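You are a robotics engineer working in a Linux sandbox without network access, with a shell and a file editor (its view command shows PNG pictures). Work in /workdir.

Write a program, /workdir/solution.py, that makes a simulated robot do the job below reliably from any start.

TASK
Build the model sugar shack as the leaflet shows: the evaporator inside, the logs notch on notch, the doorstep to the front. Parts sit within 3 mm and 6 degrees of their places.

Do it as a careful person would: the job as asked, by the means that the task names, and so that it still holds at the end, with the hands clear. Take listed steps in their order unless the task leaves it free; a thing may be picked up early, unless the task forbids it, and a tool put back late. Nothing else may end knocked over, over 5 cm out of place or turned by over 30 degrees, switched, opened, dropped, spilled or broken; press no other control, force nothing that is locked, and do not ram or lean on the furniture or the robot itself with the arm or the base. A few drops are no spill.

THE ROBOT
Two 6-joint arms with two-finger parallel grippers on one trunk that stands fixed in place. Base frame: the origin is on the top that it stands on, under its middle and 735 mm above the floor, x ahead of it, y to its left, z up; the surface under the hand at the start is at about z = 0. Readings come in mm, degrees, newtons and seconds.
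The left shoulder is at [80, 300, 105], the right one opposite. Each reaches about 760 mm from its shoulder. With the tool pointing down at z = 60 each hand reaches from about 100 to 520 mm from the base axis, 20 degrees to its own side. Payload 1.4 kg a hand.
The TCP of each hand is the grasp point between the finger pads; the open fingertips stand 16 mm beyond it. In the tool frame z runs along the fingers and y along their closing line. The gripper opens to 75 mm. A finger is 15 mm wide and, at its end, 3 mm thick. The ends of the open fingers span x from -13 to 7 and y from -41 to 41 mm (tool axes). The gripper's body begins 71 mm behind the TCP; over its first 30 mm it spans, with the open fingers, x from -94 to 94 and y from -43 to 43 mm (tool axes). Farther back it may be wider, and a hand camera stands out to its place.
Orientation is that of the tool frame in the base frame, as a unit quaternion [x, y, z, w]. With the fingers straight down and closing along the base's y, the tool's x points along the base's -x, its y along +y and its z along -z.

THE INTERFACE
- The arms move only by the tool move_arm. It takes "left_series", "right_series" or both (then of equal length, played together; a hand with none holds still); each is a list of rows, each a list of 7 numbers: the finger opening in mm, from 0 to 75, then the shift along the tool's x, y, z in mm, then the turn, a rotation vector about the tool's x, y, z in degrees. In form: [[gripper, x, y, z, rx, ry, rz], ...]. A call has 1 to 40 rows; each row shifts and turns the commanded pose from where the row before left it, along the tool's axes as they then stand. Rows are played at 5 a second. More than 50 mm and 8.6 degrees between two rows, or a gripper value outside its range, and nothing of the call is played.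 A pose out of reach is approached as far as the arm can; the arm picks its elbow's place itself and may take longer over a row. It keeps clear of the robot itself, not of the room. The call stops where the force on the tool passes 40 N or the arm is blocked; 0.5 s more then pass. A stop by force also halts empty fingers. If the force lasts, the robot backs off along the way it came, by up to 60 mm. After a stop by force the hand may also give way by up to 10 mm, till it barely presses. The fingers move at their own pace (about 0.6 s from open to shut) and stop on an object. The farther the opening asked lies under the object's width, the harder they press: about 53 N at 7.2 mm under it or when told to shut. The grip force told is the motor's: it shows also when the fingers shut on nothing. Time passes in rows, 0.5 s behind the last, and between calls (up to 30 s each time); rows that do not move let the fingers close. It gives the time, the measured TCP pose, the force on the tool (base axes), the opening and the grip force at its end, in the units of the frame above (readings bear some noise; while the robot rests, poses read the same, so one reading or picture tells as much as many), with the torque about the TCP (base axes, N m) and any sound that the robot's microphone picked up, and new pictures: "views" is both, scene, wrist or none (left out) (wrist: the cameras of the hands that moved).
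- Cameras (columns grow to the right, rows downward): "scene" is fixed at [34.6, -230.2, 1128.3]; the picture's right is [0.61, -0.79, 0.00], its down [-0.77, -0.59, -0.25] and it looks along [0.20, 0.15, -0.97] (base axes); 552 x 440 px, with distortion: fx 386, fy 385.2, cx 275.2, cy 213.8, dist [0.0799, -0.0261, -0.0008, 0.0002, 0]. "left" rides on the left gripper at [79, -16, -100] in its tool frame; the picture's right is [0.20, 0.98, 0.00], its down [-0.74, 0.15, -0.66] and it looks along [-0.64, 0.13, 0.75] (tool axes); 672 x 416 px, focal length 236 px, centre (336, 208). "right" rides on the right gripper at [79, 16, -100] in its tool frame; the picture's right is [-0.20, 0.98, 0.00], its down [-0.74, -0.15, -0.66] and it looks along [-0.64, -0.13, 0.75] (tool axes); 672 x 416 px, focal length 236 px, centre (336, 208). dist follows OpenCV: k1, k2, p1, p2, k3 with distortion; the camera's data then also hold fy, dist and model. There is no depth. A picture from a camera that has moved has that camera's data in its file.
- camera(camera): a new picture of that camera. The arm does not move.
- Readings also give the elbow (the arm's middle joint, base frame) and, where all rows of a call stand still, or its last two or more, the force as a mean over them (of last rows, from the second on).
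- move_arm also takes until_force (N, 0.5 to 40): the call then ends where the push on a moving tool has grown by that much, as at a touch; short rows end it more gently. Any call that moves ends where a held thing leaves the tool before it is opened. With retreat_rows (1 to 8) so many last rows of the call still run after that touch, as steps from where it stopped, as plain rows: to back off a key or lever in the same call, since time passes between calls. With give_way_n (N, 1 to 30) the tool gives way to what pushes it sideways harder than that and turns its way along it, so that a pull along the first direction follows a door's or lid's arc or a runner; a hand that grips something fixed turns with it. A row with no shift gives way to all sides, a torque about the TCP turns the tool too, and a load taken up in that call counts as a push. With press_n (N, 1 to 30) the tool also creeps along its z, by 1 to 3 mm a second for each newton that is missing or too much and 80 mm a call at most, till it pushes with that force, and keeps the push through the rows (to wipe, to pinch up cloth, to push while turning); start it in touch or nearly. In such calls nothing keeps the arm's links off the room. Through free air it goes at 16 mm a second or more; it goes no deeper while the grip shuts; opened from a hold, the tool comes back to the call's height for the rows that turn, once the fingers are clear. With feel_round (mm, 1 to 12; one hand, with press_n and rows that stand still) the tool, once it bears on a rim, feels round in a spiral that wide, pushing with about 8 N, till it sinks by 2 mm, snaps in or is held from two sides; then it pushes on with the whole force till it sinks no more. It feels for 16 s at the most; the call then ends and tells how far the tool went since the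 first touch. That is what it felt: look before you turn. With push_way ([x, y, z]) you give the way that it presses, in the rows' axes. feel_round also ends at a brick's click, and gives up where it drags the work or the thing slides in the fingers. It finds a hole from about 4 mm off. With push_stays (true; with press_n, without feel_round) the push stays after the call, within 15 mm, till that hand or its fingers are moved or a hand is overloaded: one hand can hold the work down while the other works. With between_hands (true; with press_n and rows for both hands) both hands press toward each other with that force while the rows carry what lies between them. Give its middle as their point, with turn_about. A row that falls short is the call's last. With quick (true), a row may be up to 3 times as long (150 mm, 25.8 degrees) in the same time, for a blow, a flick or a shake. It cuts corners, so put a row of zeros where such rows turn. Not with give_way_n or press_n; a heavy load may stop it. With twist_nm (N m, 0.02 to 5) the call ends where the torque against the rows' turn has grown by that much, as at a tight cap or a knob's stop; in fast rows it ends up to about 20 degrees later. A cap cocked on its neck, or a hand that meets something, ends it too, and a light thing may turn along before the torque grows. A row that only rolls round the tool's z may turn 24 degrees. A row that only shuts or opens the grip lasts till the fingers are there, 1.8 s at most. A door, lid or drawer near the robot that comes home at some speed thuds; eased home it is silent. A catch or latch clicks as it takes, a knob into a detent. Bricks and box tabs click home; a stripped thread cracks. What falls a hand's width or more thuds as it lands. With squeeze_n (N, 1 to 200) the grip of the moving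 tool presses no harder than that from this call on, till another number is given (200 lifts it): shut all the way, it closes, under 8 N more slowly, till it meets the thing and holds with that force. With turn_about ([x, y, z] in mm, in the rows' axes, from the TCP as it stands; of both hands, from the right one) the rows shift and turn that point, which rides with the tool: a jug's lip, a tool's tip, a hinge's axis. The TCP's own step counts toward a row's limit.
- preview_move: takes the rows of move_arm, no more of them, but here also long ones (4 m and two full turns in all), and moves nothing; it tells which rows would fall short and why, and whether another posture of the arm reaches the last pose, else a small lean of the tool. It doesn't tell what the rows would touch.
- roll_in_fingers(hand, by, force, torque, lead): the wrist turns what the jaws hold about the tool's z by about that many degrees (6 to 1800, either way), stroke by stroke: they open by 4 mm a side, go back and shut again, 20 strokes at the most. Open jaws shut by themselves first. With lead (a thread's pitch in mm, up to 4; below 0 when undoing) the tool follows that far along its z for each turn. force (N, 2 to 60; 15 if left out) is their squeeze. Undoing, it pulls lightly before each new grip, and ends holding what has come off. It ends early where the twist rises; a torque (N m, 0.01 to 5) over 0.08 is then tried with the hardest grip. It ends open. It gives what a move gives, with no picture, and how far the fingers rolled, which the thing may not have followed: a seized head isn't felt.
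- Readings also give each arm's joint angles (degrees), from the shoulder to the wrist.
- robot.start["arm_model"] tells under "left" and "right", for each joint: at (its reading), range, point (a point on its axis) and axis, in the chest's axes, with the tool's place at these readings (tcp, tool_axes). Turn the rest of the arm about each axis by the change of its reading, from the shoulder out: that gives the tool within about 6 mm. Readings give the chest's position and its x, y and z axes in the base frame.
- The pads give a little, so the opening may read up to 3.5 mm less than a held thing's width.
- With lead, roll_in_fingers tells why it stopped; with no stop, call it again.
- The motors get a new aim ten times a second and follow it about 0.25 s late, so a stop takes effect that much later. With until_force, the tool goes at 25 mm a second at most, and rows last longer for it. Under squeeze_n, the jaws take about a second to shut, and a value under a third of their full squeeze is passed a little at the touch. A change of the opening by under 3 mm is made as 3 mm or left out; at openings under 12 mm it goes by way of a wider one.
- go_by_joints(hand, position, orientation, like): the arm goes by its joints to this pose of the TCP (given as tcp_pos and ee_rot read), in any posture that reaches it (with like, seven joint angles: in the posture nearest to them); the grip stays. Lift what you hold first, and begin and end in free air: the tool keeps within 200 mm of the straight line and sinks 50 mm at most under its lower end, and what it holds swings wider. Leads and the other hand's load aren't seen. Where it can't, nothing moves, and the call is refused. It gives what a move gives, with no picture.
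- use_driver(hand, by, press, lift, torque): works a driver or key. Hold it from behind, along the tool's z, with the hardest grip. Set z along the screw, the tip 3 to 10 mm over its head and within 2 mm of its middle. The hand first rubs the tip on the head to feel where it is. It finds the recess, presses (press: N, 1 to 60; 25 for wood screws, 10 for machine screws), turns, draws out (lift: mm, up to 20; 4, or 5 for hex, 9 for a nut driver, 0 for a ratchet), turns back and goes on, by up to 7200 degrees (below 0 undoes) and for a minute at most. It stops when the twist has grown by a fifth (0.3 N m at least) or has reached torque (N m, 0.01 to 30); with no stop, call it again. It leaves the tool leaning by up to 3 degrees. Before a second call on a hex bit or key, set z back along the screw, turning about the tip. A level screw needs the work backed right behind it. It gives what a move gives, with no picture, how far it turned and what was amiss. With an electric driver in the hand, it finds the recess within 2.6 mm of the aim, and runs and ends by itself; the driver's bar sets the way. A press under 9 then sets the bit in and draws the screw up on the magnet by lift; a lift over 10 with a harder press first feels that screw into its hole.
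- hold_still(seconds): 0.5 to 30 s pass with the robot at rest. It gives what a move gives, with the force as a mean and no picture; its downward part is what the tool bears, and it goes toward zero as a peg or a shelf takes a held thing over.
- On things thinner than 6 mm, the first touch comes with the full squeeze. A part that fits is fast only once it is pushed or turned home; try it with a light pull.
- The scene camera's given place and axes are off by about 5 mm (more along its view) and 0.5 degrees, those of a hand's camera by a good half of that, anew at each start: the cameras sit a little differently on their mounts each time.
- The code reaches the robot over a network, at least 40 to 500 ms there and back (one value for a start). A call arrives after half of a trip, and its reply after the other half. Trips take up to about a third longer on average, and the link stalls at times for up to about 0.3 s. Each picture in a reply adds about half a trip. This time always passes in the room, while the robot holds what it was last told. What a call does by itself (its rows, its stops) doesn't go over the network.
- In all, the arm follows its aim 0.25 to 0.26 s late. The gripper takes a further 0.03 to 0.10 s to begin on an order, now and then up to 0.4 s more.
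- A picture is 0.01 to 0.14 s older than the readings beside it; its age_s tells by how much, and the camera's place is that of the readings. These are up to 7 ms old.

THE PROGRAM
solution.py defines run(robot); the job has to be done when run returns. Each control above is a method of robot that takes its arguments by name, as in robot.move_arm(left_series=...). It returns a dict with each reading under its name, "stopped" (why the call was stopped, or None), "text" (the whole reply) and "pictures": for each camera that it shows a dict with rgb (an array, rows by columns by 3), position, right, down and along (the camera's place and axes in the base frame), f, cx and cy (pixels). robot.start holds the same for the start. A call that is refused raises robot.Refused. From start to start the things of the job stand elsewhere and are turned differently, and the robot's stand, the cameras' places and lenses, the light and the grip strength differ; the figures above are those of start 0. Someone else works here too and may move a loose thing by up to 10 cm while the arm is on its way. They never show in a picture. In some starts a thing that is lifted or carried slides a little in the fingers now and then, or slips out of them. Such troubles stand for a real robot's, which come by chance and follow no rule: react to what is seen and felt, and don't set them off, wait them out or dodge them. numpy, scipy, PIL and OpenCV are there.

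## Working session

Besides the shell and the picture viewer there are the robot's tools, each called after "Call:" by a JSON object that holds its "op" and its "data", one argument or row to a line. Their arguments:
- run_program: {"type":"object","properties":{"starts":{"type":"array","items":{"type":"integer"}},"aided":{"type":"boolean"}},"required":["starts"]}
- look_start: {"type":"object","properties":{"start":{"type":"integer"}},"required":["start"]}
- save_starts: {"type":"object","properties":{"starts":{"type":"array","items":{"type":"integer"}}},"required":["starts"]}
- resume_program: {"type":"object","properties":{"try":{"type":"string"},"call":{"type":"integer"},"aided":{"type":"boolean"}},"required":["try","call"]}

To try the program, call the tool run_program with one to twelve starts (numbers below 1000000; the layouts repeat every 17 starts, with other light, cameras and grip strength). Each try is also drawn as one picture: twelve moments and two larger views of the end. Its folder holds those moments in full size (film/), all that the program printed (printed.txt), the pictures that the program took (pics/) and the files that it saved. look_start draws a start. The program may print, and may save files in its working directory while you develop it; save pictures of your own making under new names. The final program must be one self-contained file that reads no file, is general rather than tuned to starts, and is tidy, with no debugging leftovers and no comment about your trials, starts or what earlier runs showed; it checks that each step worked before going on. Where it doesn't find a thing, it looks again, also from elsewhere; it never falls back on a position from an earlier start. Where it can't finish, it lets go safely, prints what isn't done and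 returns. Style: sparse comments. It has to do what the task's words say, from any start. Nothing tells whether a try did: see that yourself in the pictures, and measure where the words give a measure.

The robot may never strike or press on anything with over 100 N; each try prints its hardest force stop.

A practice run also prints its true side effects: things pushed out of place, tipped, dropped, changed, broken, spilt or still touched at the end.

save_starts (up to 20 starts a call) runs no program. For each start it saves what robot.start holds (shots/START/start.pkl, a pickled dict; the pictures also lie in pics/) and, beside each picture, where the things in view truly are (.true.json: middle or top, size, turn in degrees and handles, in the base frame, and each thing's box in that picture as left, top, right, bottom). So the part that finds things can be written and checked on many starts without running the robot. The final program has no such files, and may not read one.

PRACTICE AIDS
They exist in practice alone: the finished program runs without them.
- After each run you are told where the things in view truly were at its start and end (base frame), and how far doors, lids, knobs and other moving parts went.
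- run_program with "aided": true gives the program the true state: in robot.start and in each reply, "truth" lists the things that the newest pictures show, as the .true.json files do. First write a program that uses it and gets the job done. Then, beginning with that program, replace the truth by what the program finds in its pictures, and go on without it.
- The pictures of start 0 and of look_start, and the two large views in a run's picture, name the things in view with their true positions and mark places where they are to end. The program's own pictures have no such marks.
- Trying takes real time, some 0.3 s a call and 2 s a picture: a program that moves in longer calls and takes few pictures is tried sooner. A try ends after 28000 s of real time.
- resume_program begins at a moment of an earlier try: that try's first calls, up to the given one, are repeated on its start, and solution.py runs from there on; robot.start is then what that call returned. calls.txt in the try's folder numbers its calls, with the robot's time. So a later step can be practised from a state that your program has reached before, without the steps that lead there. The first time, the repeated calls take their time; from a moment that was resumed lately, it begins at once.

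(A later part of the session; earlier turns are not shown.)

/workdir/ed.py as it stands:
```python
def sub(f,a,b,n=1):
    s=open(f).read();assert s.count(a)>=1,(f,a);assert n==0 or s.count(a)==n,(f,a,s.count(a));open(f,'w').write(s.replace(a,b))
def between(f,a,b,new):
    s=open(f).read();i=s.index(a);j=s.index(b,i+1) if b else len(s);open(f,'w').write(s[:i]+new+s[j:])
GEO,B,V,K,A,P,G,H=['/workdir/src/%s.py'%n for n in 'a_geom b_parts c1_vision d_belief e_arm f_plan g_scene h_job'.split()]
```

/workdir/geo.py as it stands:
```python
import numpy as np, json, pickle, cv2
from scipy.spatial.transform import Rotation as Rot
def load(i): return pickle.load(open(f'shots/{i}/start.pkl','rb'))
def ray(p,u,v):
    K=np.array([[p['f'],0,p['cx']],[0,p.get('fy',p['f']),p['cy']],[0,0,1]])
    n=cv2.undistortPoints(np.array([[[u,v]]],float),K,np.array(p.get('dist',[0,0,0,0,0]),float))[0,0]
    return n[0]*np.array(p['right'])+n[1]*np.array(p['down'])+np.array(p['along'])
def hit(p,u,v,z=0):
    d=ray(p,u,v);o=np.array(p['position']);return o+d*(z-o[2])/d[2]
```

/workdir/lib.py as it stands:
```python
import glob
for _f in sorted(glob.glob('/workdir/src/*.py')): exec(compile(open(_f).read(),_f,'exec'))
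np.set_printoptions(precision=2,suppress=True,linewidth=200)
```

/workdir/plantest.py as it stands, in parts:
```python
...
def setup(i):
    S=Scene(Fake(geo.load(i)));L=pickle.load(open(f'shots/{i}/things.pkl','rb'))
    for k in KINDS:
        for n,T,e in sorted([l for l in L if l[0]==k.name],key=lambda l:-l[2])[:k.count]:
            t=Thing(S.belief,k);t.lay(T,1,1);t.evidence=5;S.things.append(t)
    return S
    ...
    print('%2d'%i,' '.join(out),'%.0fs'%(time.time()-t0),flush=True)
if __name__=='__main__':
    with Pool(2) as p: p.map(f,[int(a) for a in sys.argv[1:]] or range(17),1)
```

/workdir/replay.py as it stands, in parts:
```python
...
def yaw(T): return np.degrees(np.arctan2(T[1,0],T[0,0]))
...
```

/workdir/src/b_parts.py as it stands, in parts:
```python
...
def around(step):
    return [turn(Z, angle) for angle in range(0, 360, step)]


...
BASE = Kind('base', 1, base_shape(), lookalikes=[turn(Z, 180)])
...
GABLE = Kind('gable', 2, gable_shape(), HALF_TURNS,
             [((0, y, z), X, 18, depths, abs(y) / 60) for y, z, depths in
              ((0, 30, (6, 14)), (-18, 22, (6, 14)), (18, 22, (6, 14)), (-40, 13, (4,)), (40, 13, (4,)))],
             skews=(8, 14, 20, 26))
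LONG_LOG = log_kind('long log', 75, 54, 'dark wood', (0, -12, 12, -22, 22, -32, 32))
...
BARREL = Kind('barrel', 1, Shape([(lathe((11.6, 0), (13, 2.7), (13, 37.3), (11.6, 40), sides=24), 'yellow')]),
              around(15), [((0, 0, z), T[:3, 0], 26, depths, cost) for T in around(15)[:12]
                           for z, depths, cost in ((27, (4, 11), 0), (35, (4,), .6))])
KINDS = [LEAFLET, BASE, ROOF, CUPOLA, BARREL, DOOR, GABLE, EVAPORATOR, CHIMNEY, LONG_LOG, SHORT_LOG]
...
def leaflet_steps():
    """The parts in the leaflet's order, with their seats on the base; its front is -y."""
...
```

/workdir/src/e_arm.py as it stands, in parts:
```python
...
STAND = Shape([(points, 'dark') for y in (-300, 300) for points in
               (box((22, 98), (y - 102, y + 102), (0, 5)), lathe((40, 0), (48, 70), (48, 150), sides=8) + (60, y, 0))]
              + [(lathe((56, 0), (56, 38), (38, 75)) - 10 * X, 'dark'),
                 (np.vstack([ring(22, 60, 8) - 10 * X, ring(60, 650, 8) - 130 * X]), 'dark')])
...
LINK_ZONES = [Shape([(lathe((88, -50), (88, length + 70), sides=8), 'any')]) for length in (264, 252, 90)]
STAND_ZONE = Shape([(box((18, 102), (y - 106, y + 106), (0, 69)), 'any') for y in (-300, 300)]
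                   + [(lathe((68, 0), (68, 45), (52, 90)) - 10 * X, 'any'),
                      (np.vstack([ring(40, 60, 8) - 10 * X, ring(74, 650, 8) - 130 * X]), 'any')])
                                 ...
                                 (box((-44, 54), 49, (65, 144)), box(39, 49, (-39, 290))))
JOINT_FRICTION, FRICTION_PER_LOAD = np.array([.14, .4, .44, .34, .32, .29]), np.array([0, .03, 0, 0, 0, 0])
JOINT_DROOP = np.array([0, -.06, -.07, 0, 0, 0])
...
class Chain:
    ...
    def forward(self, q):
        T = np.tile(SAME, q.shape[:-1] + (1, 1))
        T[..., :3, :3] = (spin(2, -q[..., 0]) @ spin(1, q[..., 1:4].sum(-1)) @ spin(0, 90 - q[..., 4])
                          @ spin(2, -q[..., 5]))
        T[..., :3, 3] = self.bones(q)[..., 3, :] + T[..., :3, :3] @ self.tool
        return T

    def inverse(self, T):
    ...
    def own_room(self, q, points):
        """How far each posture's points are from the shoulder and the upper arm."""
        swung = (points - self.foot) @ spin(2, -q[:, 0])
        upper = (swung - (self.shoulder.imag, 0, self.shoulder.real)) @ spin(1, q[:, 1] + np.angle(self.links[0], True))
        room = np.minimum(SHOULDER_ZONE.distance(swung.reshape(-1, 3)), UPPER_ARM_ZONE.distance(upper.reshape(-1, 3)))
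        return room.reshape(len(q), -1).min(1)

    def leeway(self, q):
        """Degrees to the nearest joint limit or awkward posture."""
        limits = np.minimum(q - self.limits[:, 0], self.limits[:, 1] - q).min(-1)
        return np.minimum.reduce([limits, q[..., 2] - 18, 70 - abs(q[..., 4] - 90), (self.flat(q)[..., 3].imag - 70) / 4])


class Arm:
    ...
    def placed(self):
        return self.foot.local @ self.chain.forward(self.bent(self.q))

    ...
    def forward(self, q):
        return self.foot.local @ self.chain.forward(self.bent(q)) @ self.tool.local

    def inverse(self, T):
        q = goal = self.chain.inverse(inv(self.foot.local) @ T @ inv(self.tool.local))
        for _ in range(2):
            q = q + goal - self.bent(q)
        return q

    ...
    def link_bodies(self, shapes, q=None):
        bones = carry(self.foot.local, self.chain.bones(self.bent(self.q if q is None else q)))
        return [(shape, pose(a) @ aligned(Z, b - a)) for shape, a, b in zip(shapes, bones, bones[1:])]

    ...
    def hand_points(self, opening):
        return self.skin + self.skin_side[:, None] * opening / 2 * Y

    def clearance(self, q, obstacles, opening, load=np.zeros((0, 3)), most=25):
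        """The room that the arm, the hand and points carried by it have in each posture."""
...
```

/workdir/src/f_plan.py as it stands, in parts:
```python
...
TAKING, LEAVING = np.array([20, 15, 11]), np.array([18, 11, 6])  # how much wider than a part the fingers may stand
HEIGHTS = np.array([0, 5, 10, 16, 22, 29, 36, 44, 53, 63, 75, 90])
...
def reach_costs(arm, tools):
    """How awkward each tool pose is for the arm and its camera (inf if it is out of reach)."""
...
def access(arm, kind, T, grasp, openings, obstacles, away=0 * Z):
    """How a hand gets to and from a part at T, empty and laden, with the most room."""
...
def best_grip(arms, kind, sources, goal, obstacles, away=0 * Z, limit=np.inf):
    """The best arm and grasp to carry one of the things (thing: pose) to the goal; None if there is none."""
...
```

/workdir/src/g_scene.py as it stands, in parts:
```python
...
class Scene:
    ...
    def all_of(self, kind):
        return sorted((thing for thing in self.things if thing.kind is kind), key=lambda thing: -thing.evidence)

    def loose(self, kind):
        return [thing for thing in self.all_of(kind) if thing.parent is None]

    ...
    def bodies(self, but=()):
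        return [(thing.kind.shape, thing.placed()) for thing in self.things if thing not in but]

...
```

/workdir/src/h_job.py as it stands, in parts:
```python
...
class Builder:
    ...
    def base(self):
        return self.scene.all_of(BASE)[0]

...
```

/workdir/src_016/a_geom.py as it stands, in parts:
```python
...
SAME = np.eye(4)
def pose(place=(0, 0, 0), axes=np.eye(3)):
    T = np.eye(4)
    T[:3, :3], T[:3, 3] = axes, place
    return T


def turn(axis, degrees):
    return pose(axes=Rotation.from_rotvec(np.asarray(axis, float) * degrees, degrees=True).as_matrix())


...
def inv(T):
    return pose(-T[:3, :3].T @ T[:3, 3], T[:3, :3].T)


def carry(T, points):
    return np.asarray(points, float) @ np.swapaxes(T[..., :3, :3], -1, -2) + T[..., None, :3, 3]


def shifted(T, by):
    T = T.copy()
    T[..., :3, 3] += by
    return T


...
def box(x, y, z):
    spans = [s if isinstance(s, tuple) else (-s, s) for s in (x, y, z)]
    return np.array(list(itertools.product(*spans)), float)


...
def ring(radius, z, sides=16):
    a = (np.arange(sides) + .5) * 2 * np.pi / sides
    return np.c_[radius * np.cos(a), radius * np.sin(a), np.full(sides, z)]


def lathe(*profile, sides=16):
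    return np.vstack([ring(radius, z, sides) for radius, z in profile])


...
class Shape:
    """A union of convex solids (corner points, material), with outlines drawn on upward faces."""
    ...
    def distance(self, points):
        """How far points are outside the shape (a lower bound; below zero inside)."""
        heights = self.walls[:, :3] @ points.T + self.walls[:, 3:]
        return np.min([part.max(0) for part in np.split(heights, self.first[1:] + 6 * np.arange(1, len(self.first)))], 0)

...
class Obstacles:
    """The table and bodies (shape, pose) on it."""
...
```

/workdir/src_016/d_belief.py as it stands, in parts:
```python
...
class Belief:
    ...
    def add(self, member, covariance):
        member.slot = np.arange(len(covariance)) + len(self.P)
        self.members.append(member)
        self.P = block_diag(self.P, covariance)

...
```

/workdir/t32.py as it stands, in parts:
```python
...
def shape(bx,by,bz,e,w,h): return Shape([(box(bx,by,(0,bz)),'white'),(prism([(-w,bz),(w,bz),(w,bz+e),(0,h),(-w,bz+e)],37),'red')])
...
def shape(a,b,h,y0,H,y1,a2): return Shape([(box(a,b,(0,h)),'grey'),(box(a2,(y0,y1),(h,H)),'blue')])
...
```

```bash
cd /workdir && cat t39.py t40.py; cat replay.py | head -40; (time python3 plantest.py) 2>&1 | tail -22
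```

```text
from plantest import *
for i,kind,near in ((5,GABLE,(126,-307)),):
    S=setup(i);t=min(S.all_of(kind),key=lambda t:np.hypot(*(t.placed()[:2,3]-near)));T=t.placed();print(i,kind.name,T[:3,3],'base',S.all_of(BASE)[0].placed()[:2,3],yaw(S.all_of(BASE)[0].placed()))
    for arm in S.arms:
        o=S.arms[S.arms[0] is arm];c=reach_costs(arm,T@kind.picks)+kind.costs;ks=np.argsort(c)[:np.isfinite(c).sum()]
        if not len(ks): print('  ',arm.side,'none');continue
        q=arm.inverse(T@kind.picks[ks]);res=[]
        for k,qq in zip(ks,q):
            g=kind.grips[k];w=g.span+11;H=carry(arm.forward(qq),arm.hand_points(w))[None]
            res.append((c[k],Obstacles([(STAND_ZONE,SAME)]).clearance(H,arm.padding,30,False)[0],arm.chain.own_room(qq[None],H)[0],arm.clearance(qq[None],Obstacles(o.link_bodies(LINK_ZONES,o.parking)),w)[0],Obstacles([(STAND,SAME)]).clearance(H,0,30,False)[0],*qq))
        res=np.array(res);m=res[:,1:4].min(1);print('  ',arm.side,len(ks),'cost stand own other+table real');print(res[np.argsort(-m)[:4]].round(1))
from plantest import *
for i in (9,10,4,5):
    S=setup(i);base=S.all_of(BASE)[0];steps=leaflet_steps()
    for st in steps[:-2]: t=S.loose(st.kind)[0];t.parent,t.local=base,st.seat
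    st=steps[-2];kind=st.kind;t=S.loose(kind)[0];goal=base.placed()@st.seat;print(i,goal[:3,3],S.all_of(LEAFLET)[0].placed()[:2,3])
    for arm in S.arms:
        o=S.arms[S.arms[0] is arm];c=reach_costs(arm,goal@kind.grasps)+kind.costs;ks=np.argsort(c)[:np.isfinite(c).sum()]
        if not len(ks): continue
        q=arm.inverse(goal@kind.grasps[ks]);lf=S.all_of(LEAFLET)[0]
        r=np.c_[c[ks],[*zip(*[np.concatenate([arm.clearance(q[j:j+50],Obstacles(b),32) for j in range(0,len(q),50)]) for b in (S.bodies([t,lf]),[(LEAFLET.shape,lf.placed())],[(STAND_ZONE,SAME)]+o.link_bodies(LINK_ZONES,o.parking))])],q]
        m=r[:,1:4].min(1);top=np.argsort(-m)[:4];print(arm.side,len(ks),(m>1.5).sum());print(np.c_[r[top],[access(arm,kind,goal,kind.grasps[ks[j]],26+LEAVING,Obstacles(S.bodies([t])),base.placed()[:3,:3]@st.away).room for j in top]].round(1))
from lib import *
import geo,json,os,sys,time,pickle
from rl import runlog
from mont import mont
class Fake:
    def __init__(s,start): s.start=start
def survey(i):
    "start, list of (side, reply, command, picture)"
    st=geo.load(i);d=glob.glob(f'/workdir/runs/00[89]_start{i}')[0];out=[]
    if os.path.exists(d+'/log.pkl'):
        L=runlog(d);st=L[0][2];cmd={c:read_pose(st,c) for c in('left','right')};track={c:Arm(Fake(st),c,Belief()) for c in cmd}
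        for n,kw,o in L[1:]:
            for c in cmd:
                for r in kw.get(c+'_series',[]): cmd[c]=cmd[c]@twist_pose(np.r_[r[1:4],np.radians(r[4:])])
            if n=='camera': o={**last,**o}
            last=o
            for c,p in (o.get('pictures') or {}).items(): out.append((c,o,dict(cmd),p))
        return st,out
    def pic(f):
        p=json.load(open(f[:-4]+'.json'));p['rgb']=cv2.imread(f)[:,:,::-1].copy();return p
    M={c:inv(read_pose(st,c))@camera_pose(pic(f'{d}/pics/000_{c}.png')) for c in('left','right')}
    ch={c:Chain(st['arm_model'][c],np.array(st['chest position'])) for c in M}
    for f in sorted(glob.glob(d+'/pics/*.png'))[3:]:
        c=f.split('_')[-1][:-4];p=pic(f);o=dict(st);cmd={}
        for s in M:
            T=camera_pose(p)@inv(M[s]) if s==c else ch[s].forward(np.array([-70*(1 if s=='left' else -1),-12,62,62,90,0.]))
            o[s+'_tcp_pos']=T[:3,3];o[s+'_ee_rot']=Rotation.from_matrix(T[:3,:3]).as_quat();cmd[s]=T
        out.append((c,o,cmd,p))
    return st,out
def draw(view,fits=(),bodies=(),hiders=(),s=1,flip=True,texts=()):
    im=cv2.resize(view.rgb[:,:,::-1].astype(np.uint8),None,fx=s,fy=s,interpolation=cv2.INTER_CUBIC)
    def dot(p,c): cv2.circle(im,tuple(np.int32(((p+.5)*s-.5)*16)),int(4*s+6),c,-1,cv2.LINE_AA,4)
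    for f in fits:
        for p,m in zip(f.edges['pixels'],f.matched): dot(p,((255,255,0) if f.thing else (0,255,255)) if m else (255,0,255))
    if bodies:
        for p in view.edge_points(list(bodies),list(hiders),3)['pixels']: dot(p,(255,255,255))
    if flip: im=im[::-1,::-1].copy()
    for p,t in texts:
        p=(np.array(p)+.5)*s
        if flip: p=np.array(im.shape[1::-1])-p
 1 doL0.0 evL0.0 shL0.4 shL0.3 loL0.8 loL1.0 shL0.3 shL0.2 loL0.3 loL0.7 shL0.3 shL0.7 loL0.7 loL1.2 gaR2.3~14 gaL4.0~26 roL2.6~7 cuR3.5 baL0.6 chR1.3 5s
 0 doR0.1 evR0.4 shL0.4 shL0.3 loL0.7 loL1.3 shL0.3 shL0.2 loL0.2 loL0.7 shL0.3 shL0.5 loL0.3 loL0.6 gaR1.0 gaR0.4 roL1.0 cuR1.8 baL0.5 chR2.7 6s
 3 doR0.1 evR0.4 shL0.4 shL0.3 loL0.7 loL1.3 shL0.3 shL0.2 loL0.3 loL0.7 shL0.5 shL0.3 loL0.3 loL1.9 gaR1.0 gaR1.0 roL0.6 cuL0.4 baR0.6 chR3.3 6s
 2 doL0.1 evL0.6 shL0.3 shL0.3 loL0.7 loL1.1 shL0.2 shL0.3 loL0.2 loL0.7 shL0.4 shL0.9 loL0.3 loL0.5 gaL4.0~26 gaR2.3~8 roR1.7 cuL1.4 baR0.9 chR4.3 8s
 5 doR0.1 evR0.0 shL0.3 shL0.3 loL0.7 loL1.0 shL0.2 shL0.2 loL0.3 loL0.7 shL0.6 shL0.3 loL0.3 loL0.8 gaR1.7 ga-XXX roL0.4 cuR0.4 baL2.7 chR0.9 7s
 4 doR0.0 evR0.0 shL0.4 shL0.4 loL0.7 loL1.2 shL0.3 shL0.3 loL0.2 loL0.9 shL0.3 shL0.7 loL0.3 loL1.2 gaR0.6 gaR1.1 roR0.3 cuR0.4 baR1.3 chR0.9 8s
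 6 doR0.1 evR0.4 shL0.4 shL0.3 loL0.7 loL1.3 shL0.4 shL0.2 loL0.3 loL0.8 shL0.7 shL0.3 loL0.3 loL1.0 gaR1.3 gaR2.5~14 roR1.0 cuL1.0 baR0.5 chR3.3 5s
 7 doR0.0 evR0.0 shL0.3 shL0.3 loL0.7 loL1.3 shL0.3 shL0.2 loL0.3 loL0.7 shL0.5 shL0.3 loL0.3 loL0.7 gaR0.4 gaR2.0 ro-XXX cuL0.4 baR0.6 chR1.5 5s
 8 doR0.1 evR0.0 shL0.3 shL0.3 loL0.7 loL1.5 shL0.2 shL0.2 loL0.2 loL0.8 shL0.2 shL0.4 loL0.3 loL0.9 gaR0.4 gaR1.0~8 roR0.5 cuL0.4 baR0.6 chR1.4 5s
 9 doR0.4 evR1.0 shL0.4 shL0.5 loR1.0 loL1.5 shL0.3 shL0.7 loL0.7 loL0.8 shL0.3 sh-XXX loL0.7 loL0.9 gaR0.1 gaR1.6~8 roR0.6 cuL1.1 ba-XXX chR0.8 7s
10 doL0.3 evR0.8 shL0.3 shL0.3 loL0.7 loL1.1 shL0.2 shL0.3 loL0.3 loL0.6 shL0.3 shL0.3 loL0.3 loL1.4 gaR0.4 gaR2.1~8 roR1.2 cuR1.8 ba-XXX chR0.9 6s
11 doL0.0 evR0.7 shL0.5 shL0.3 loL0.8 loL1.0 shL0.3 shL0.2 loL0.3 loL0.5 shL0.3 shL0.3 loL0.5 loL1.7 gaL0.4 gaR1.1 roR1.0 cuR1.0 baL0.6 chR1.3 7s
12 doL0.0 evL0.4 shL0.4 shL0.3 loL0.8 loL1.0 shL0.3 shL0.2 loL0.3 loL0.7 shL0.3 shL0.3 loL0.7 lo-XXX gaR0.7 gaR4.1~20 roR2.3 cuL1.0 baL0.6 chR1.0 10s
13 doR0.7 evR0.0 shL2.5 shL0.8 loR0.8 loR1.5 sh-XXX shL0.7 loR0.3 loR1.3 sh-XXX shL3.5 loL1.7 loL1.2 gaR0.1 gaR2.5~20 roR1.7 cuR1.7 baL0.9 chR0.8 8s
14 doR0.0 evR0.2 shR0.3 shL0.9 loR0.7 loR1.2 shR1.5 shL1.3 loR0.3 loR1.2 shL2.2 shL1.3 loR1.6 loR1.7 gaR0.7 gaR0.2 roR0.4 cuR0.4 baR1.8 chR0.9 6s
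15 doR1.8 evR0.1 shL0.3 shL0.6 loL0.8 loL1.5 shL0.3 shL0.9 loL0.3 loL0.8 shL0.3 shL1.7 loL0.4 loL0.9 gaR0.6 gaR0.4 roR2.4 cuR2.8 baR0.5 chR2.5 6s
16 doR0.0 evR0.0 shL0.3 shL0.3 loL0.7 loL1.0 shL0.2 shL0.2 loL0.2 loL0.5 shL0.3 shL1.3 loL0.2 loL0.6 gaR0.4 gaR0.3 roL1.0 cu-XXX baL0.5 chR1.8 6s

real	1m2.486s
user	1m53.668s
sys	0m0.304s
```

```bash
cd /workdir && python3 t40.py; python3 t39.py
```

```text
9 [413.93 -45.77  15.  ] [551.48  21.98]
left 242 0
[[ 1.7 -1.3 11.6 11.6 25.7 61.8 49.4 77.6 40.3 77.6  0. ]
 [ 1.7 -1.7 25.  25.  27.  58.2 49.  77.8 50.  81.2  0. ]
 [ 1.5 -2.2 25.  25.  29.5 55.5 48.6 77.7 59.8 85.   0. ]
 [ 1.1 -3.9 25.  25.  29.9 55.3 50.2 76.  59.8 85.5  0. ]]
right 383 1
[[  2.6   3.9   4.3   4.3 -12.5  54.   69.8  78.1 147.7 -64.    2.5]
 [  1.7   1.4  24.1  24.1 -14.   48.1  72.8  72.8 138.8 -71.3   0. ]
 [  1.1   1.4  16.1  16.1 -14.   48.8  73.5  71.4 138.8 -71.3   0. ]
 [  1.2  -1.   25.   25.  -16.1  43.6  74.1  70.2 129.6 -76.9   0. ]]
10 [401.17  74.37  15.  ] [569.41 -64.33]
left 431 14
[[ 1.9  6.2 24.1 24.1 10.7 45.6 77.7 74.8 42.3 65.5  3.3]
 [ 1.7  5.6 25.  25.  20.1 41.1 68.  78.  71.3 66.7  3.7]
 [ 1.4  5.4 16.1 16.1 10.7 46.3 78.4 73.4 42.3 65.5  3.3]
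 [ 1.3  5.3 25.  25.  12.9 40.4 79.7 71.  51.1 71.8  3.5]]
right 255 0
[[   1.8   -4.7   -3.7   -3.7  -27.6   44.8   88.5   29.7  149.  -108.8    0. ]
 [   1.7   -4.9   -3.7   -3.7  -27.4   63.8   51.5   73.6  150.   -79.     0. ]
 [   1.1   -5.1   25.    25.   -30.7   56.6   52.    72.7  130.3  -87.     0. ]
 [   1.8   -5.2   25.    25.   -33.1   54.9   47.7   76.5  120.3  -90.2    0. ]]
4 [ 183.18 -138.73   15.  ] [557.23 -78.95]
left 339 8
[[  2.9   5.6  10.5  10.5  91.2  41.6  72.8  68.1 150.4  93.6   3.1]
 [  0.9   3.3  25.    3.   90.5  40.6  73.4  66.  120.2 -88.7   3.1]
 [  0.5   3.3  25.    2.9  90.5  41.   74.6  64.4 120.2 -88.7   3.1]
 [  0.5   3.6  25.    2.9  92.7  43.6  76.9  61.6 130.2 -85.7   2.9]]
right 529 34
[[  2.6   6.7  10.5   6.7 -91.9 -39.1 157.3  38.9  32.3 -64.    4.7]
 [  1.4   6.2   9.8   9.8   1.6 -21.7 160.5  43.7 140.3 -86.5   0. ]
 [  1.9   5.8  25.    6.5 -81.8 -39.2 152.9  40.   45.2 -55.5   3.6]
 [  2.7   5.6  10.5  10.5 -13.  -37.5 156.6  40.  148.2  66.2   3.2]]
5 [159.06  53.    15.  ] [556.81  64.35]
left 499 50
[[  2.7  10.5  10.5  10.5  50.5 -39.4 163.3   1.1  58.  -21.    7.5]
 [  1.5  10.1  25.   16.3  55.5 -32.4 155.7  10.7  65.5 -22.3   7.5]
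 [  1.9  10.1  25.   16.3  55.5 -33.3 154.1  13.2  65.5 -22.3   7.5]
 [  1.5   9.8  25.   16.7  59.9 -25.8 145.   23.5  72.2 -22.3   7.3]]
right 458 0
[[  1.4  -2.2  25.   13.2 -91.8  39.4  78.1  78.2  64.1  56.4   0. ]
 [  0.8  -2.2  25.   25.  -74.6  31.5  77.7  70.2  90.    2.3   0. ]
 [  0.2  -2.2  25.   25.  -74.6  31.8  79.1  68.5  90.    2.3   0. ]
 [  1.3  -3.2  25.   23.2 -88.7  33.1  81.4  74.4  72.1  61.8   0. ]]
5 gable [ 126.23 -306.86    0.  ] base [162.04 -34.95] -88.06102167449917
   left 104 cost stand own other+table real
[[  3.5   0.6 205.2 -16.1  11.   73.5  49.4  65.9  27.9  57.6   0.4]
 [  3.1  -0.5 212.1 -25.4   8.4  75.2  47.4  68.   26.9  63.2  -1.8]
 [  2.5 -12.6 264.  -26.5  10.5  80.1  34.3 103.5 -18.6  78.6  -6.7]
 [  3.3  -1.4 168.4 -29.7   1.1  74.4  55.3  53.1  34.2  58.1   1.3]]
   right 786 cost stand own other+table real
[[  2.6  -0.1   3.3  -0.5   9.6 -46.3  -1.7 140.9  68.9  91.3  44.4]
 [  3.    1.9   1.5  -2.6  10.9 -35.1  -4.2 140.9  70.1  97.6  55.7]
 [  2.9  -2.8  -1.7  -1.7  14.2  34.3  -9.3 142.2  69.8  76.8 -61.6]
 [  2.8  -2.8   3.7  -1.1   9.2 -52.5   7.3 138.2  70.1  87.9  39. ]]
```

Call:
{"op": "look_start", "data": {
  "start": 9
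}}

```text
time_s: 0.0
left_tcp_pos: [398.9, 295.6, 117.3]
left_ee_rot: [-0.001, 1.0, -0.003, 0.0]
left_force: [-0.4, -0.7, 0.7]
left_wrist_torque: [-0.03, -0.01, -0.03]
left_opening: 75.0
left_grasp_force: 0.0
left_joint angles: [0.5, 24.8, 0.0, 76.0, 79.2, 89.6, 0.6]
left_elbow: [191.0, 299.0, 344.9]
right_tcp_pos: [398.2, -296.0, 123.7]
right_ee_rot: [0.002, 1.0, 0.003, -0.006]
right_force: [0.4, -0.2, -0.1]
right_wrist_torque: [0.01, -0.02, -0.01]
right_opening: 75.0
right_grasp_force: 0.0
right_joint angles: [0.4, 25.5, 0.0, 73.6, 81.6, 89.6, 0.6]
right_elbow: [194.2, -299.0, 343.0]
chest position: [-0.2, -0.1, 105.1]
chest axes: [[1.0, 0.0, 0.0], [0.0, 1.0, 0.0], [0.0, 0.0, 1.0]]
pictures: runs/019_start9/pics/000_scene.png, runs/019_start9/pics/000_right.png, runs/019_start9/pics/000_left.png
```

View /workdir/runs/019_start9/pics/000_scene.png

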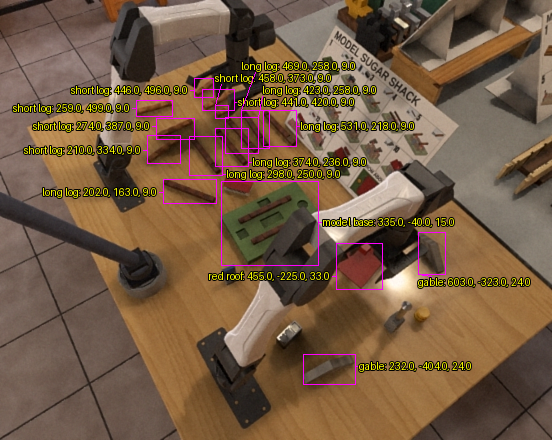

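```bash
cd /workdir && cat > t41.py <<'E'
from plantest import *
for i in (9,10):
    S=setup(i);base=S.all_of(BASE)[0];steps=leaflet_steps()
    for st in steps[:-2]: t=S.loose(st.kind)[0];t.parent,t.local=base,st.seat
    st=steps[-2];kind=st.kind;t=S.loose(kind)[0];goal=base.placed()@st.seat;print(i,goal[:3,3],yaw(base.placed()))
    for arm in S.arms:
      for tilt in (0,-8):
        for yw in range(-60,61,10):
            T=goal@pose((0,0,47))@turn(Y,tilt)@turn(Z,yw)@turn(X,180)
            H=carry(T,arm.hand_points(32))
            best=(99,)
            for th in S.things:
                if th is t: continue
                d=th.kind.shape.distance(carry(inv(th.placed()),H))-arm.padding
                if d.min()<best[0]: best=(round(d.min(),1),th.kind.name,arm.hand_points(32)[d.argmin()].round(),carry(inv(base.placed()),H[d.argmin()]).round())
            q=arm.inverse(T)
            if arm.chain.leeway(q)>0: print(arm.side,tilt,yw,best,q.round(),arm.chain.leeway(q).round(1))
print(arm.chain.limits)
E
python3 t41.py
```

```text
9 [413.93 -45.77  15.  ] 176.2473567255216
right 0 -60 (np.float64(-9.3), 'gable', array([  7., -38., -44.]), array([[-52.,  13., 106.]])) [-30.  37.  70.  73.  90. -94.] 14.9
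right 0 -50 (np.float64(-6.6), 'gable', array([  7., -38., -44.]), array([[-55.,  19., 106.]])) [-30.  39.  66.  74.  90. -84.] 13.5
right 0 -40 (np.float64(-3.9), 'roof', array([  7., -30., -45.]), array([[-63.,  18., 107.]])) [-30.  41.  63.  76.  90. -74.] 12.1
right 0 -30 (np.float64(-3.6), 'roof', array([  7., -38., -44.]), array([[-63.,  29., 106.]])) [-30.  43.  59.  77.  90. -64.] 10.6
right 0 -20 (np.float64(1.3), 'roof', array([  7., -38., -44.]), array([[-69.,  33., 106.]])) [-31.  45.  55.  79.  90. -55.] 9.1
right 0 -10 (np.float64(-5.1), 'cupola', array([ 66.,   0., -90.]), array([[-23., -11., 152.]])) [-32.  47.  52.  80.  90. -45.] 7.6
right 0 0 (np.float64(-7.5), 'cupola', array([ 66.,   4., -97.]), array([[-22.,  -4., 159.]])) [-32.  49.  49.  82.  90. -36.] 6.2
right 0 10 (np.float64(-6.1), 'cupola', array([101.,  20., -95.]), array([[ 15.,  -2., 157.]])) [-33.  50.  46.  83.  90. -27.] 5.0
right 0 20 (np.float64(-5.4), 'cupola', array([101.,  32., -99.]), array([[ 18.,   4., 161.]])) [-34.  51.  44.  84.  90. -18.] 4.0
right 0 30 (np.float64(-5.1), 'cupola', array([ 66.,  24., -90.]), array([[-19.,  12., 152.]])) [-35.  52.  42.  85.  90.  -9.] 3.3
right 0 40 (np.float64(-3.9), 'roof', array([  7.,  30., -45.]), array([[-63., -18., 107.]])) [-36.  52.  42.  85.  90.   1.] 3.1
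right 0 50 (np.float64(-6.6), 'gable', array([  7.,  38., -44.]), array([[-55., -19., 106.]])) [-37.  52.  43.  85.  90.  10.] 3.4
right 0 60 (np.float64(-9.3), 'gable', array([  7.,  38., -44.]), array([[-52., -13., 106.]])) [-38.  51.  44.  84.  90.  19.] 4.1
right -8 -60 (np.float64(-3.9), 'roof', array([  7., -40., -50.]), array([[-57.,  14., 117.]])) [-28.  45.  57.  84.  94. -92.] 3.7
right -8 -50 (np.float64(-2.8), 'roof', array([  7., -34., -50.]), array([[-65.,  16., 116.]])) [-28.  47.  53.  86.  94. -82.] 2.0
right -8 -40 (np.float64(-2.4), 'roof', array([  7., -38., -44.]), array([[-65.,  24., 110.]])) [-29.  50.  49.  88.  94. -72.] 0.1
10 [401.17  74.37  15.  ] -162.0476571638098
left 0 -60 (np.float64(-9.3), 'gable', array([  7., -38., -44.]), array([[-52.,  13., 106.]])) [34. 43. 59. 77. 90. -8.] 10.8
left 0 -50 (np.float64(-6.6), 'gable', array([  7., -38., -44.]), array([[-55.,  19., 106.]])) [33. 43. 59. 77. 90.  1.] 10.7
left 0 -40 (np.float64(-3.9), 'roof', array([  7., -30., -45.]), array([[-63.,  18., 107.]])) [32. 42. 60. 77. 90. 10.] 10.9
left 0 -30 (np.float64(-5.1), 'cupola', array([ 66., -32., -90.]), array([[-15.,  -5., 152.]])) [31. 42. 61. 77. 90. 19.] 11.3
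left 0 -20 (np.float64(-5.4), 'cupola', array([101., -32., -99.]), array([[ 18.,  -4., 161.]])) [31. 41. 62. 76. 90. 28.] 11.9
left 0 -10 (np.float64(-6.1), 'cupola', array([101., -20., -95.]), array([[ 15.,   2., 157.]])) [30. 40. 64. 75. 90. 38.] 12.7
left 0 0 (np.float64(-7.5), 'cupola', array([ 66.,  -4., -97.]), array([[-22.,   4., 159.]])) [29. 38. 67. 74. 90. 47.] 13.7
left 0 10 (np.float64(-5.1), 'cupola', array([ 66.,   0., -90.]), array([[-23.,  11., 152.]])) [28. 37. 69. 73. 90. 56.] 14.7
left 0 20 (np.float64(1.3), 'roof', array([  7.,  38., -44.]), array([[-69., -33., 106.]])) [28. 35. 72. 72. 90. 66.] 15.8
left 0 30 (np.float64(-3.6), 'roof', array([  7.,  38., -44.]), array([[-63., -29., 106.]])) [27. 33. 75. 71. 90. 75.] 16.9
left 0 40 (np.float64(-3.9), 'roof', array([  7.,  30., -45.]), array([[-63., -18., 107.]])) [27. 31. 78. 70. 90. 85.] 17.9
left 0 50 (np.float64(-6.6), 'gable', array([  7.,  38., -44.]), array([[-55., -19., 106.]])) [27. 30. 81. 69. 90. 95.] 18.9
left 0 60 (np.float64(-9.3), 'gable', array([  7.,  38., -44.]), array([[-52., -13., 106.]])) [ 28.  28.  83.  68.  90. 105.] 12.5
left -8 -60 (np.float64(-3.9), 'roof', array([  7., -40., -50.]), array([[-57.,  14., 117.]])) [ 32.  50.  48.  87.  84. -10.] 1.4
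left -8 -50 (np.float64(-2.8), 'roof', array([  7., -34., -50.]), array([[-65.,  16., 116.]])) [31. 50. 48. 87. 84. -1.] 1.3
left -8 -40 (np.float64(-2.4), 'roof', array([  7., -38., -44.]), array([[-65.,  24., 110.]])) [30. 50. 49. 87. 84.  8.] 1.5
left -8 -30 (np.float64(-4.5), 'cupola', array([ 66., -32., -90.]), array([[-28.,  -5., 161.]])) [29. 49. 50. 86. 84. 17.] 2.0
left -8 -20 (np.float64(-5.0), 'cupola', array([ 66., -24., -90.]), array([[-31.,  -0., 161.]])) [28. 48. 52. 85. 84. 26.] 2.8
left -8 -10 (np.float64(-5.1), 'cupola', array([ 82., -13., -90.]), array([[-18.,  -1., 163.]])) [28. 47. 54. 84. 84. 35.] 3.8
left -8 0 (np.float64(-6.8), 'cupola', array([ 75.,   0., -90.]), array([[-27.,  -0., 162.]])) [27. 45. 57. 83. 84. 45.] 5.0
left -8 10 (np.float64(-0.7), 'cupola', array([ 75.,   0., -90.]), array([[-28.,  13., 161.]])) [26. 43. 60. 82. 84. 54.] 6.2
left -8 20 (np.float64(3.0), 'long log', array([  7.,  27., -17.]), array([[-75., -23.,  81.]])) [26. 41. 63. 81. 84. 63.] 7.4
left -8 30 (np.float64(2.3), 'roof', array([  7.,  38., -44.]), array([[-69., -29., 109.]])) [25. 40. 66. 79. 84. 73.] 8.7
left -8 40 (np.float64(-2.4), 'roof', array([  7.,  38., -44.]), array([[-65., -24., 110.]])) [25. 38. 70. 78. 84. 83.] 9.8
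left -8 50 (np.float64(-2.8), 'roof', array([  7.,  34., -50.]), array([[-65., -16., 116.]])) [25. 36. 73. 77. 85. 93.] 10.9
left -8 60 (np.float64(-3.9), 'roof', array([  7.,  40., -50.]), array([[-57., -14., 117.]])) [ 25.  34.  75.  76.  84. 103.] 11.9
[[-173.  148.]
 [ -88.  118.]
 [   2.  175.]
 [ -88.   88.]
 [   2.  178.]
 [-118.  118.]]
```

```bash
cd /workdir && python3 - <<'E'
from ed import *
between(A,"STAND_ZONE = Shape(","JOINT_FRICTION,",'''STAND_ZONE = Shape([(box((22, 98), (y - 102, y + 102), (0, 65)), 'any') for y in (-300, 300)]
                   + [(lathe((64, 0), (64, 42), (48, 87)) - 10 * X, 'any'),
                      (np.vstack([ring(36, 60, 8) - 10 * X, ring(70, 650, 8) - 130 * X]), 'any')])
SHOULDER_ZONE, UPPER_ARM_ZONE = (Shape([(points, 'any')]) for points in
                                 (box((-40, 50), 45, (65, 140)), box(35, 45, (-35, 290))))
''')
sub(B,"              around(15), [((0, 0, z), T[:3, 0], 26, depths, cost) for T in around(15)[:12]\n                           for z, depths, cost in ((27, (4, 11), 0), (35, (4,), .6))])",
"              around(5), [((0, 0, z), T[:3, 0], 26, depths, cost) for T in around(30)[:6]\n                          for z, depths, cost in ((27, (4, 11), 0), (36, (4,), .6))])")
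E
(time python3 plantest.py 4 5 9 10 12 13 7 16) 2>&1 | tail -22
```

```text
 4 doR0.0 evR0.0 shL0.4 shL0.4 loL0.7 loL1.2 shL0.3 shL0.3 loL0.2 loL0.9 shL0.3 shL0.7 loL0.3 loL1.2 gaR0.6 gaR1.1 roR0.3 cuR0.4 baR1.2 chR0.9 9s
 5 doR0.1 evR0.0 shL0.3 shL0.3 loL0.7 loL1.0 shL0.2 shL0.2 loL0.3 loL0.7 shL0.6 shL0.3 loL0.3 loL0.8 gaR1.7 ga-XXX roL0.4 cuR0.4 baL2.9 chR0.9 9s
10 doL0.3 evR0.8 shL0.3 shL0.3 loL0.7 loL1.1 shL0.2 shL0.3 loL0.3 loL0.6 shL0.3 shL0.3 loL0.3 loL1.4 gaR0.4 gaR2.1~8 roR1.2 cuR1.8 ba-XXX chR0.9 9s
 9 doR0.4 evR0.3 shL0.4 shL0.5 loR1.0 loL1.5 shL0.3 shL0.7 loL0.7 loL0.8 shL0.3 sh-XXX loL0.7 loL0.9 gaR0.1 gaR1.6~8 roR0.6 cuL1.1 baR3.0 chR0.8 10s
13 doR0.7 evR0.0 shL2.5 shL0.8 loR0.8 loR1.5 sh-XXX shL0.7 loR0.3 loR1.3 sh-XXX shL3.5 loL1.7 loL1.2 gaR0.1 gaR2.5~20 roR1.7 cuR1.7 baL0.8 chR0.8 10s
12 doL0.0 evL0.4 shL0.4 shL0.3 loL0.8 loL1.0 shL0.3 shL0.2 loL0.3 loL0.7 shL0.3 shL0.3 loL0.7 lo-XXX gaR0.7 gaR4.1~20 roR2.3 cuL1.0 baL0.6 chR1.0 11s
 7 doR0.0 evR0.0 shL0.3 shL0.3 loL0.7 loL1.3 shL0.3 shL0.2 loL0.3 loL0.7 shL0.5 shL0.3 loL0.3 loL0.7 gaR0.4 gaR2.0 ro-XXX cuL0.4 baR0.7 chR1.5 7s
16 doR0.0 evR0.0 shL0.3 shL0.3 loL0.7 loL1.0 shL0.2 shL0.2 loL0.2 loL0.5 shL0.3 shL1.3 loL0.2 loL0.6 gaR0.4 gaR0.3 roL1.0 cu-XXX baL0.6 chR1.8 7s

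real	0m41.514s
user	1m15.884s
sys	0m0.291s
```

```bash
cd /workdir && cat > t42.py <<'E'
from plantest import *
def probe(i):
    S=setup(i);base=S.all_of(BASE)[0];out=[]
    obst=lambda arm,thing: Obstacles([(STAND_ZONE,SAME)]+S.bodies([thing])+S.arms[S.arms[0] is arm].link_bodies(LINK_ZONES,S.arms[S.arms[0] is arm].parking))
    for st in leaflet_steps():
        kind=st.kind;src={t:t.placed() for t in S.loose(kind)};goal=base.placed()@st.seat;away=base.placed()[:3,:3]@st.away
        g=best_grip(S.arms,kind,src,goal,obst,away)
        t=g.thing if g else list(src)[0]
        if not g:
            for arm in S.arms:
                for name,T,G,op,aw in [('goal',goal@np.repeat(kind.symmetries,1,0)[:,None],kind.grasps,LEAVING,away)]+[('pick',th.placed()[None,None],kind.picks,TAKING,0*Z) for th in src]:
                    tools=(T@G).reshape(-1,4,4);c=reach_costs(arm,tools)+np.tile(kind.costs,len(T));ks=[k for k in np.argsort(c) if c[k]<np.inf]
                    th=t if name=='goal' else next(x for x in src if np.allclose(x.placed(),T[0,0]))
                    O=obst(arm,th);seen=set();res=[]
                    for k in ks:
                        key=tools[k].round(2).tobytes()+bytes(1);key=(tools[k].round(1)+0.).tobytes()
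                        if key in seen: continue
                        seen.add(key);gr=kind.grips[k%len(G)]
                        a=access(arm,kind,T[k//len(G),0],G[k%len(G)],(gr.width if name=='goal' else gr.span)+op,O,aw)
                        if a.room: res.append((round(a.room,1),round(c[k],1)))
                        if len(res)>30: break
                    out.append('  %s %s %s at %s n%d/%d %s'%(kind.name,arm.side,name,T[0,0][:2,3].round(),len(res),len(seen),[(float(a),float(b)) for a,b in sorted(res)[::-1][:3]]))
        t.parent,t.local=base,st.seat
    print(i,*out,sep='\n',flush=True)
if __name__=='__main__':
    with Pool(2) as p: p.map(probe,[int(a) for a in sys.argv[1:]],1)
E
time python3 t42.py 5 10 9 12 13 7 16
```

```text
5
  gable left goal at [160.  15.] n31/44 [(7.5, 0.7), (7.5, 0.7), (7.5, 0.7)]
  gable left pick at [ 126. -307.] n0/104 []
  gable right goal at [160.  15.] n31/49 [(7.5, 0.7), (7.5, 0.7), (7.5, 0.7)]
  gable right pick at [ 126. -307.] n0/786 []
10
  barrel left goal at [401.  74.] n31/818 [(3.9, 1.3), (3.7, 1.1), (3.5, 1.3)]
  barrel left pick at [ 425. -445.] n0/0 []
  barrel right goal at [401.  74.] n0/702 []
  barrel right pick at [ 425. -445.] n31/35 [(7.5, 0.2), (7.5, 0.2), (7.5, 0.2)]
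9
  short log left goal at [376. -43.] n31/31 [(7.5, 1.0), (7.5, 1.0), (7.5, 0.8)]
  short log left pick at [199. 336.] n29/305 [(7.5, 0.5), (7.5, 0.3), (6.9, 0.6)]
  short log right goal at [376. -43.] n31/31 [(7.5, 0.8), (7.5, 0.7), (7.5, 0.7)]
  short log right pick at [199. 336.] n0/144 []
12
  long log left goal at [345.  81.] n31/68 [(7.5, 0.8), (7.5, 0.7), (7.5, 0.6)]
  long log left pick at [157. 270.] n0/1526 []
  long log right goal at [345.  81.] n31/58 [(7.5, 1.2), (7.5, 1.0), (7.5, 0.8)]
  long log right pick at [157. 270.] n0/476 []
7
  roof left goal at [298.  20.] n16/16 [(7.5, 3.1), (7.5, 2.5), (7.5, 2.0)]
  roof left pick at [ 449. -211.] n0/4 []
  roof right goal at [298.  20.] n0/0 []
  roof right pick at [ 449. -211.] n31/31 [(7.5, 1.1), (7.5, 1.0), (7.5, 1.0)]
13
  short log left goal at [ 382. -180.] n31/75 [(5.3, 2.3), (5.3, 2.1), (5.0, 2.0)]
  short log left pick at [427. 258.] n31/35 [(7.5, 0.5), (7.5, 0.5), (7.5, 0.5)]
  short log left pick at [275. 242.] n31/37 [(7.5, 0.3), (7.5, 0.3), (7.5, 0.3)]
  short log left pick at [272. 283.] n31/37 [(7.5, 0.3), (7.5, 0.3), (7.5, 0.3)]
  short log left pick at [237. 348.] n31/42 [(7.5, 0.3), (7.5, 0.3), (7.0, 0.4)]
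  short log right goal at [ 382. -180.] n31/31 [(5.5, 0.5), (5.5, 0.5), (5.5, 0.5)]
  short log right pick at [427. 258.] n0/4 []
  short log right pick at [275. 242.] n0/215 []
  short log right pick at [272. 283.] n0/180 []
  short log right pick at [237. 348.] n0/0 []
  short log left goal at [ 382. -180.] n31/89 [(6.0, 2.3), (5.8, 2.3), (5.8, 2.1)]
  short log left pick at [272. 283.] n31/37 [(7.5, 0.3), (7.5, 0.3), (7.5, 0.3)]
  short log left pick at [237. 348.] n31/42 [(7.5, 0.3), (7.5, 0.3), (7.0, 0.4)]
  short log right goal at [ 382. -180.] n31/31 [(7.5, 0.6), (7.5, 0.5), (7.5, 0.5)]
  short log right pick at [272. 283.] n0/180 []
  short log right pick at [237. 348.] n0/0 []
16
  cupola left goal at [244.  63.] n16/16 [(7.0, 2.5), (7.0, 2.0), (7.0, 1.8)]
  cupola left pick at [ 486. -226.] n0/0 []
  cupola right goal at [244.  63.] n0/0 []
  cupola right pick at [ 486. -226.] n7/56 [(7.4, 1.7), (4.2, 2.0), (3.1, 1.5)]
real	0m44.069s
user	1m20.208s
sys	0m0.291s
```

```bash
cd /workdir && cat > t43.py <<'E'
from plantest import *
for i,kind,near in ((5,GABLE,(126,-307)),(12,LONG_LOG,(157,270))):
    S=setup(i);t=min(S.all_of(kind),key=lambda t:np.hypot(*(t.placed()[:2,3]-near)));T=t.placed();print(i,kind.name,T[:3,3],yaw(T),'base',S.all_of(BASE)[0].placed()[:2,3],[(o.kind.name,o.placed()[:2,3].round()) for o in S.things if o.kind is not kind and np.linalg.norm(o.placed()[:2,3]-near)<160])
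    for arm in S.arms:
        o=S.arms[S.arms[0] is arm];c=reach_costs(arm,T@kind.picks)+kind.costs;ks=np.argsort(c)[:np.isfinite(c).sum()]
        if not len(ks): print('  ',arm.side,'none');continue
        O=Obstacles([(STAND_ZONE,SAME)]+S.bodies(S.all_of(kind))+o.link_bodies(LINK_ZONES,o.parking))
        q=arm.inverse(T@kind.picks[ks]);res=[]
        for k,qq in zip(ks,q):
            g=kind.grips[k];w=g.span+11;H=carry(arm.forward(qq),arm.hand_points(w))[None]
            res.append((k,arm.clearance(qq[None],O,w)[0],c[k],Obstacles([(STAND_ZONE,SAME)]).clearance(H,arm.padding,30,False)[0],arm.chain.own_room(qq[None],H)[0],Obstacles([(STAND,SAME)]).clearance(H,0,30,False)[0],*qq))
        res=np.array(res);print('  ',arm.side,len(ks),'k all cost stand own real');top=res[np.argsort(-res[:,1])[:6]];print(top.round(1))
        for k in top[:3,0].astype(int):
            g=kind.grips[k];tools=shifted(np.tile(T@g.pick,(len(HEIGHTS),1,1)),HEIGHTS[:,None]*Z);q=arm.inverse(tools)
            print('     grasp',g.grasp[:3,3].round(),'axis',tools[0,:3,2].round(2),'up',arm.clearance(q,O,g.span+11,most=20).round(),arm.chain.leeway(q).round())
E
time python3 t43.py
```

```text
5 gable [ 126.23 -306.86    0.  ] 176.76398356331745 base [162.04 -34.95] [('evaporator', array([ 239., -249.]))]
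   left 104 k all cost stand own real
[[1426.   -16.1    3.5    4.6  209.2   11.    73.5   49.4   65.9   27.9   57.6    0.4]
 [1424.   -25.4    3.1    3.5  216.1    8.4   75.2   47.4   68.    26.9   63.2   -1.8]
 [1416.   -26.5    2.5   -8.6  268.    10.5   80.1   34.3  103.5  -18.6   78.6   -6.7]
 [ 684.   -29.7    3.3    2.6  172.4    1.1   74.4   55.3   53.1   34.2   58.1    1.3]
 [1433.   -32.9    3.6    6.   165.     8.4   75.8   61.    38.5   53.8   64.2   -6.2]
 [1422.   -34.3    2.8   -0.4  222.9    4.5   77.    45.7   70.1   25.7   68.9   -4. ]]
     grasp [ -0. -48.  22.] axis [-0.37 -0.62 -0.69] up [-16. -17. -17. -17. -17. -17. -18. -18. -19. -20. -21. -22.] [38. 38. 38. 38. 38. 38. 38. 38. 38. 37. 34. 30.]
     grasp [ -0. -48.  22.] axis [-0.3  -0.63 -0.72] up [-25. -25. -25. -25. -25. -25. -26. -25. -26. -26. -26. -26.] [43. 43. 43. 43. 43. 43. 43. 43. 41. 39. 36. 32.]
     grasp [ -0. -50.  19.] axis [-0.05 -0.86 -0.5 ] up [-26. -21. -20. -21. -21. -22. -23. -23. -25. -27. -29. -31.] [59. 59. 59. 59. 59. 59. 59. 59. 59. 59. 59. 59.]
   right 786 k all cost stand own real
[[1368.     0.5    2.1    0.5    0.6    8.3  -50.1   -5.9  142.9   67.3   88.7   38.9]
 [1361.     0.3    2.4    7.     1.1   10.3  -38.6   -9.9  143.2   68.3   95.5   51. ]
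 [1206.    -0.5    3.     1.2   -3.6    0.9   37.5   -7.4  141.9   72.8   84.2  -59.4]
 [1370.    -0.5    2.6    3.9    7.3    9.6  -46.3   -1.7  140.9   68.9   91.3   44.4]
 [1379.    -1.1    2.8    1.2    7.7    9.2  -52.5    7.3  138.2   70.1   87.9   39. ]
 [ 594.    -1.2    3.3   -1.2    0.5    1.4  -45.5    6.   140.    73.1   87.4   47.5]]
     grasp [  0. -44.  24.] axis [-0.25 -0.33 -0.91] up [ 1.  2.  2.  2.  3.  4. -1. -1. -6. -6. -8. -5.] [21. 19. 18. 16. 14. 12. 11.  8.  6.  4.  1. -3.]
     grasp [  0. -42.  25.] axis [-0.35 -0.15 -0.93] up [ 0.  4. -1. -0.  0.  2. -2. -2. -6. -5. -7. -3.] [20. 18. 17. 15. 13. 12. 10.  8.  5.  3. -0. -4.]
     grasp [ 0. 20. 32.] axis [-0.42  0.2  -0.89] up [ -0.  -1.  -1.  -0.  -1.  -8. -10. -10. -14. -17. -14. -10.] [15. 14. 12. 11.  9.  7.  5.  3.  1. -2. -5. -8.]
12 long log [157.05 270.25   9.  ] -74.97452897841738 base [378.62  84.27] [('cupola', array([171., 146.]))]
   left 1526 k all cost stand own real
[[  646.      0.4     0.6    15.9    -5.1    10.8    27.3   -37.3   152.1    58.     82.6   -47.2]
 [12024.      0.2     2.8    30.     30.     30.     21.2     3.6   132.     69.3    72.7   -57.6]
 [11448.      0.2     2.6    30.     30.9    30.     19.1     2.6   133.2    69.8    73.6   -59.6]
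 [10872.      0.2     2.5    30.     29.8    30.     16.8     1.6   134.3    70.2    74.6   -61.7]
 [10296.      0.2     2.4    30.     32.1    30.     13.9     0.6   135.5    70.8    75.9   -64.4]
 [10584.      0.2     2.6    30.     30.8    30.     10.8    -0.4   136.6    71.3    77.3   -67.2]]
     grasp [10.  0. 12.] axis [ 0.05 -0.17 -0.98] up [ 0. -3. -5. -2.  0.  0.  2.  6.  9. 14. 14. 17.] [12. 12. 12. 12. 12. 12. 12. 12. 12. 12. 12.  9.]
     grasp [32.  8. 14.] axis [-0.48 -0.13 -0.87] up [ 0.  5. 10. 16. 20. 20. 20. 20. 20. 20. 20. 20.] [19. 17. 16. 15. 13. 11. 10.  8.  5.  3.  0. -3.]
     grasp [22.  8. 14.] axis [-0.48 -0.13 -0.87] up [ 0.  5. 10. 16. 20. 20. 20. 20. 20. 20. 20. 20.] [18. 17. 16. 14. 13. 11.  9.  7.  5.  2. -0. -4.]
   right 476 k all cost stand own real
[[ 2000.     -0.7     1.7    25.4   239.8    30.    -74.5    39.7    79.5    23.8   109.2    24.3]
 [ 2001.     -1.6     1.6    25.    239.7    30.    -74.6    40.     79.2    23.6   109.1    24.2]
 [ 2002.     -2.6     1.5    24.7   239.5    30.    -74.7    40.4    79.     23.5   109.1    24.1]
 [ 1996.     -3.2     2.2    27.6   258.7    30.    -72.8    34.7    93.9     4.8   114.3    22.1]
 [ 2003.     -3.6     1.4    24.4   239.3    30.    -74.8    40.7    78.8    23.3   109.     24.1]
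 [11936.     -3.6     3.4    30.    157.2    30.    -66.6    57.8    49.9    49.4   134.7    18.3]]
     grasp [42.  0. 12.] axis [-0.17  0.62 -0.77] up [-1. -1. -2. -2. -3. -3. -4. -4. -5. -6. -7. -8.] [51. 51. 51. 51. 51. 51. 51. 51. 51. 51. 49. 45.]
     grasp [41.  0. 11.] axis [-0.17  0.62 -0.77] up [-2. -2. -2. -3. -4. -4. -5. -5. -6. -7. -8. -9.] [51. 51. 51. 51. 51. 51. 51. 51. 51. 51. 49. 45.]
     grasp [40.  0.  9.] axis [-0.17  0.62 -0.77] up [ -3.  -3.  -3.  -4.  -5.  -5.  -6.  -6.  -7.  -8.  -9. -10.] [51. 51. 51. 51. 51. 51. 51. 51. 51. 51. 48. 45.]
real	0m7.159s
user	0m7.052s
sys	0m0.104s
```

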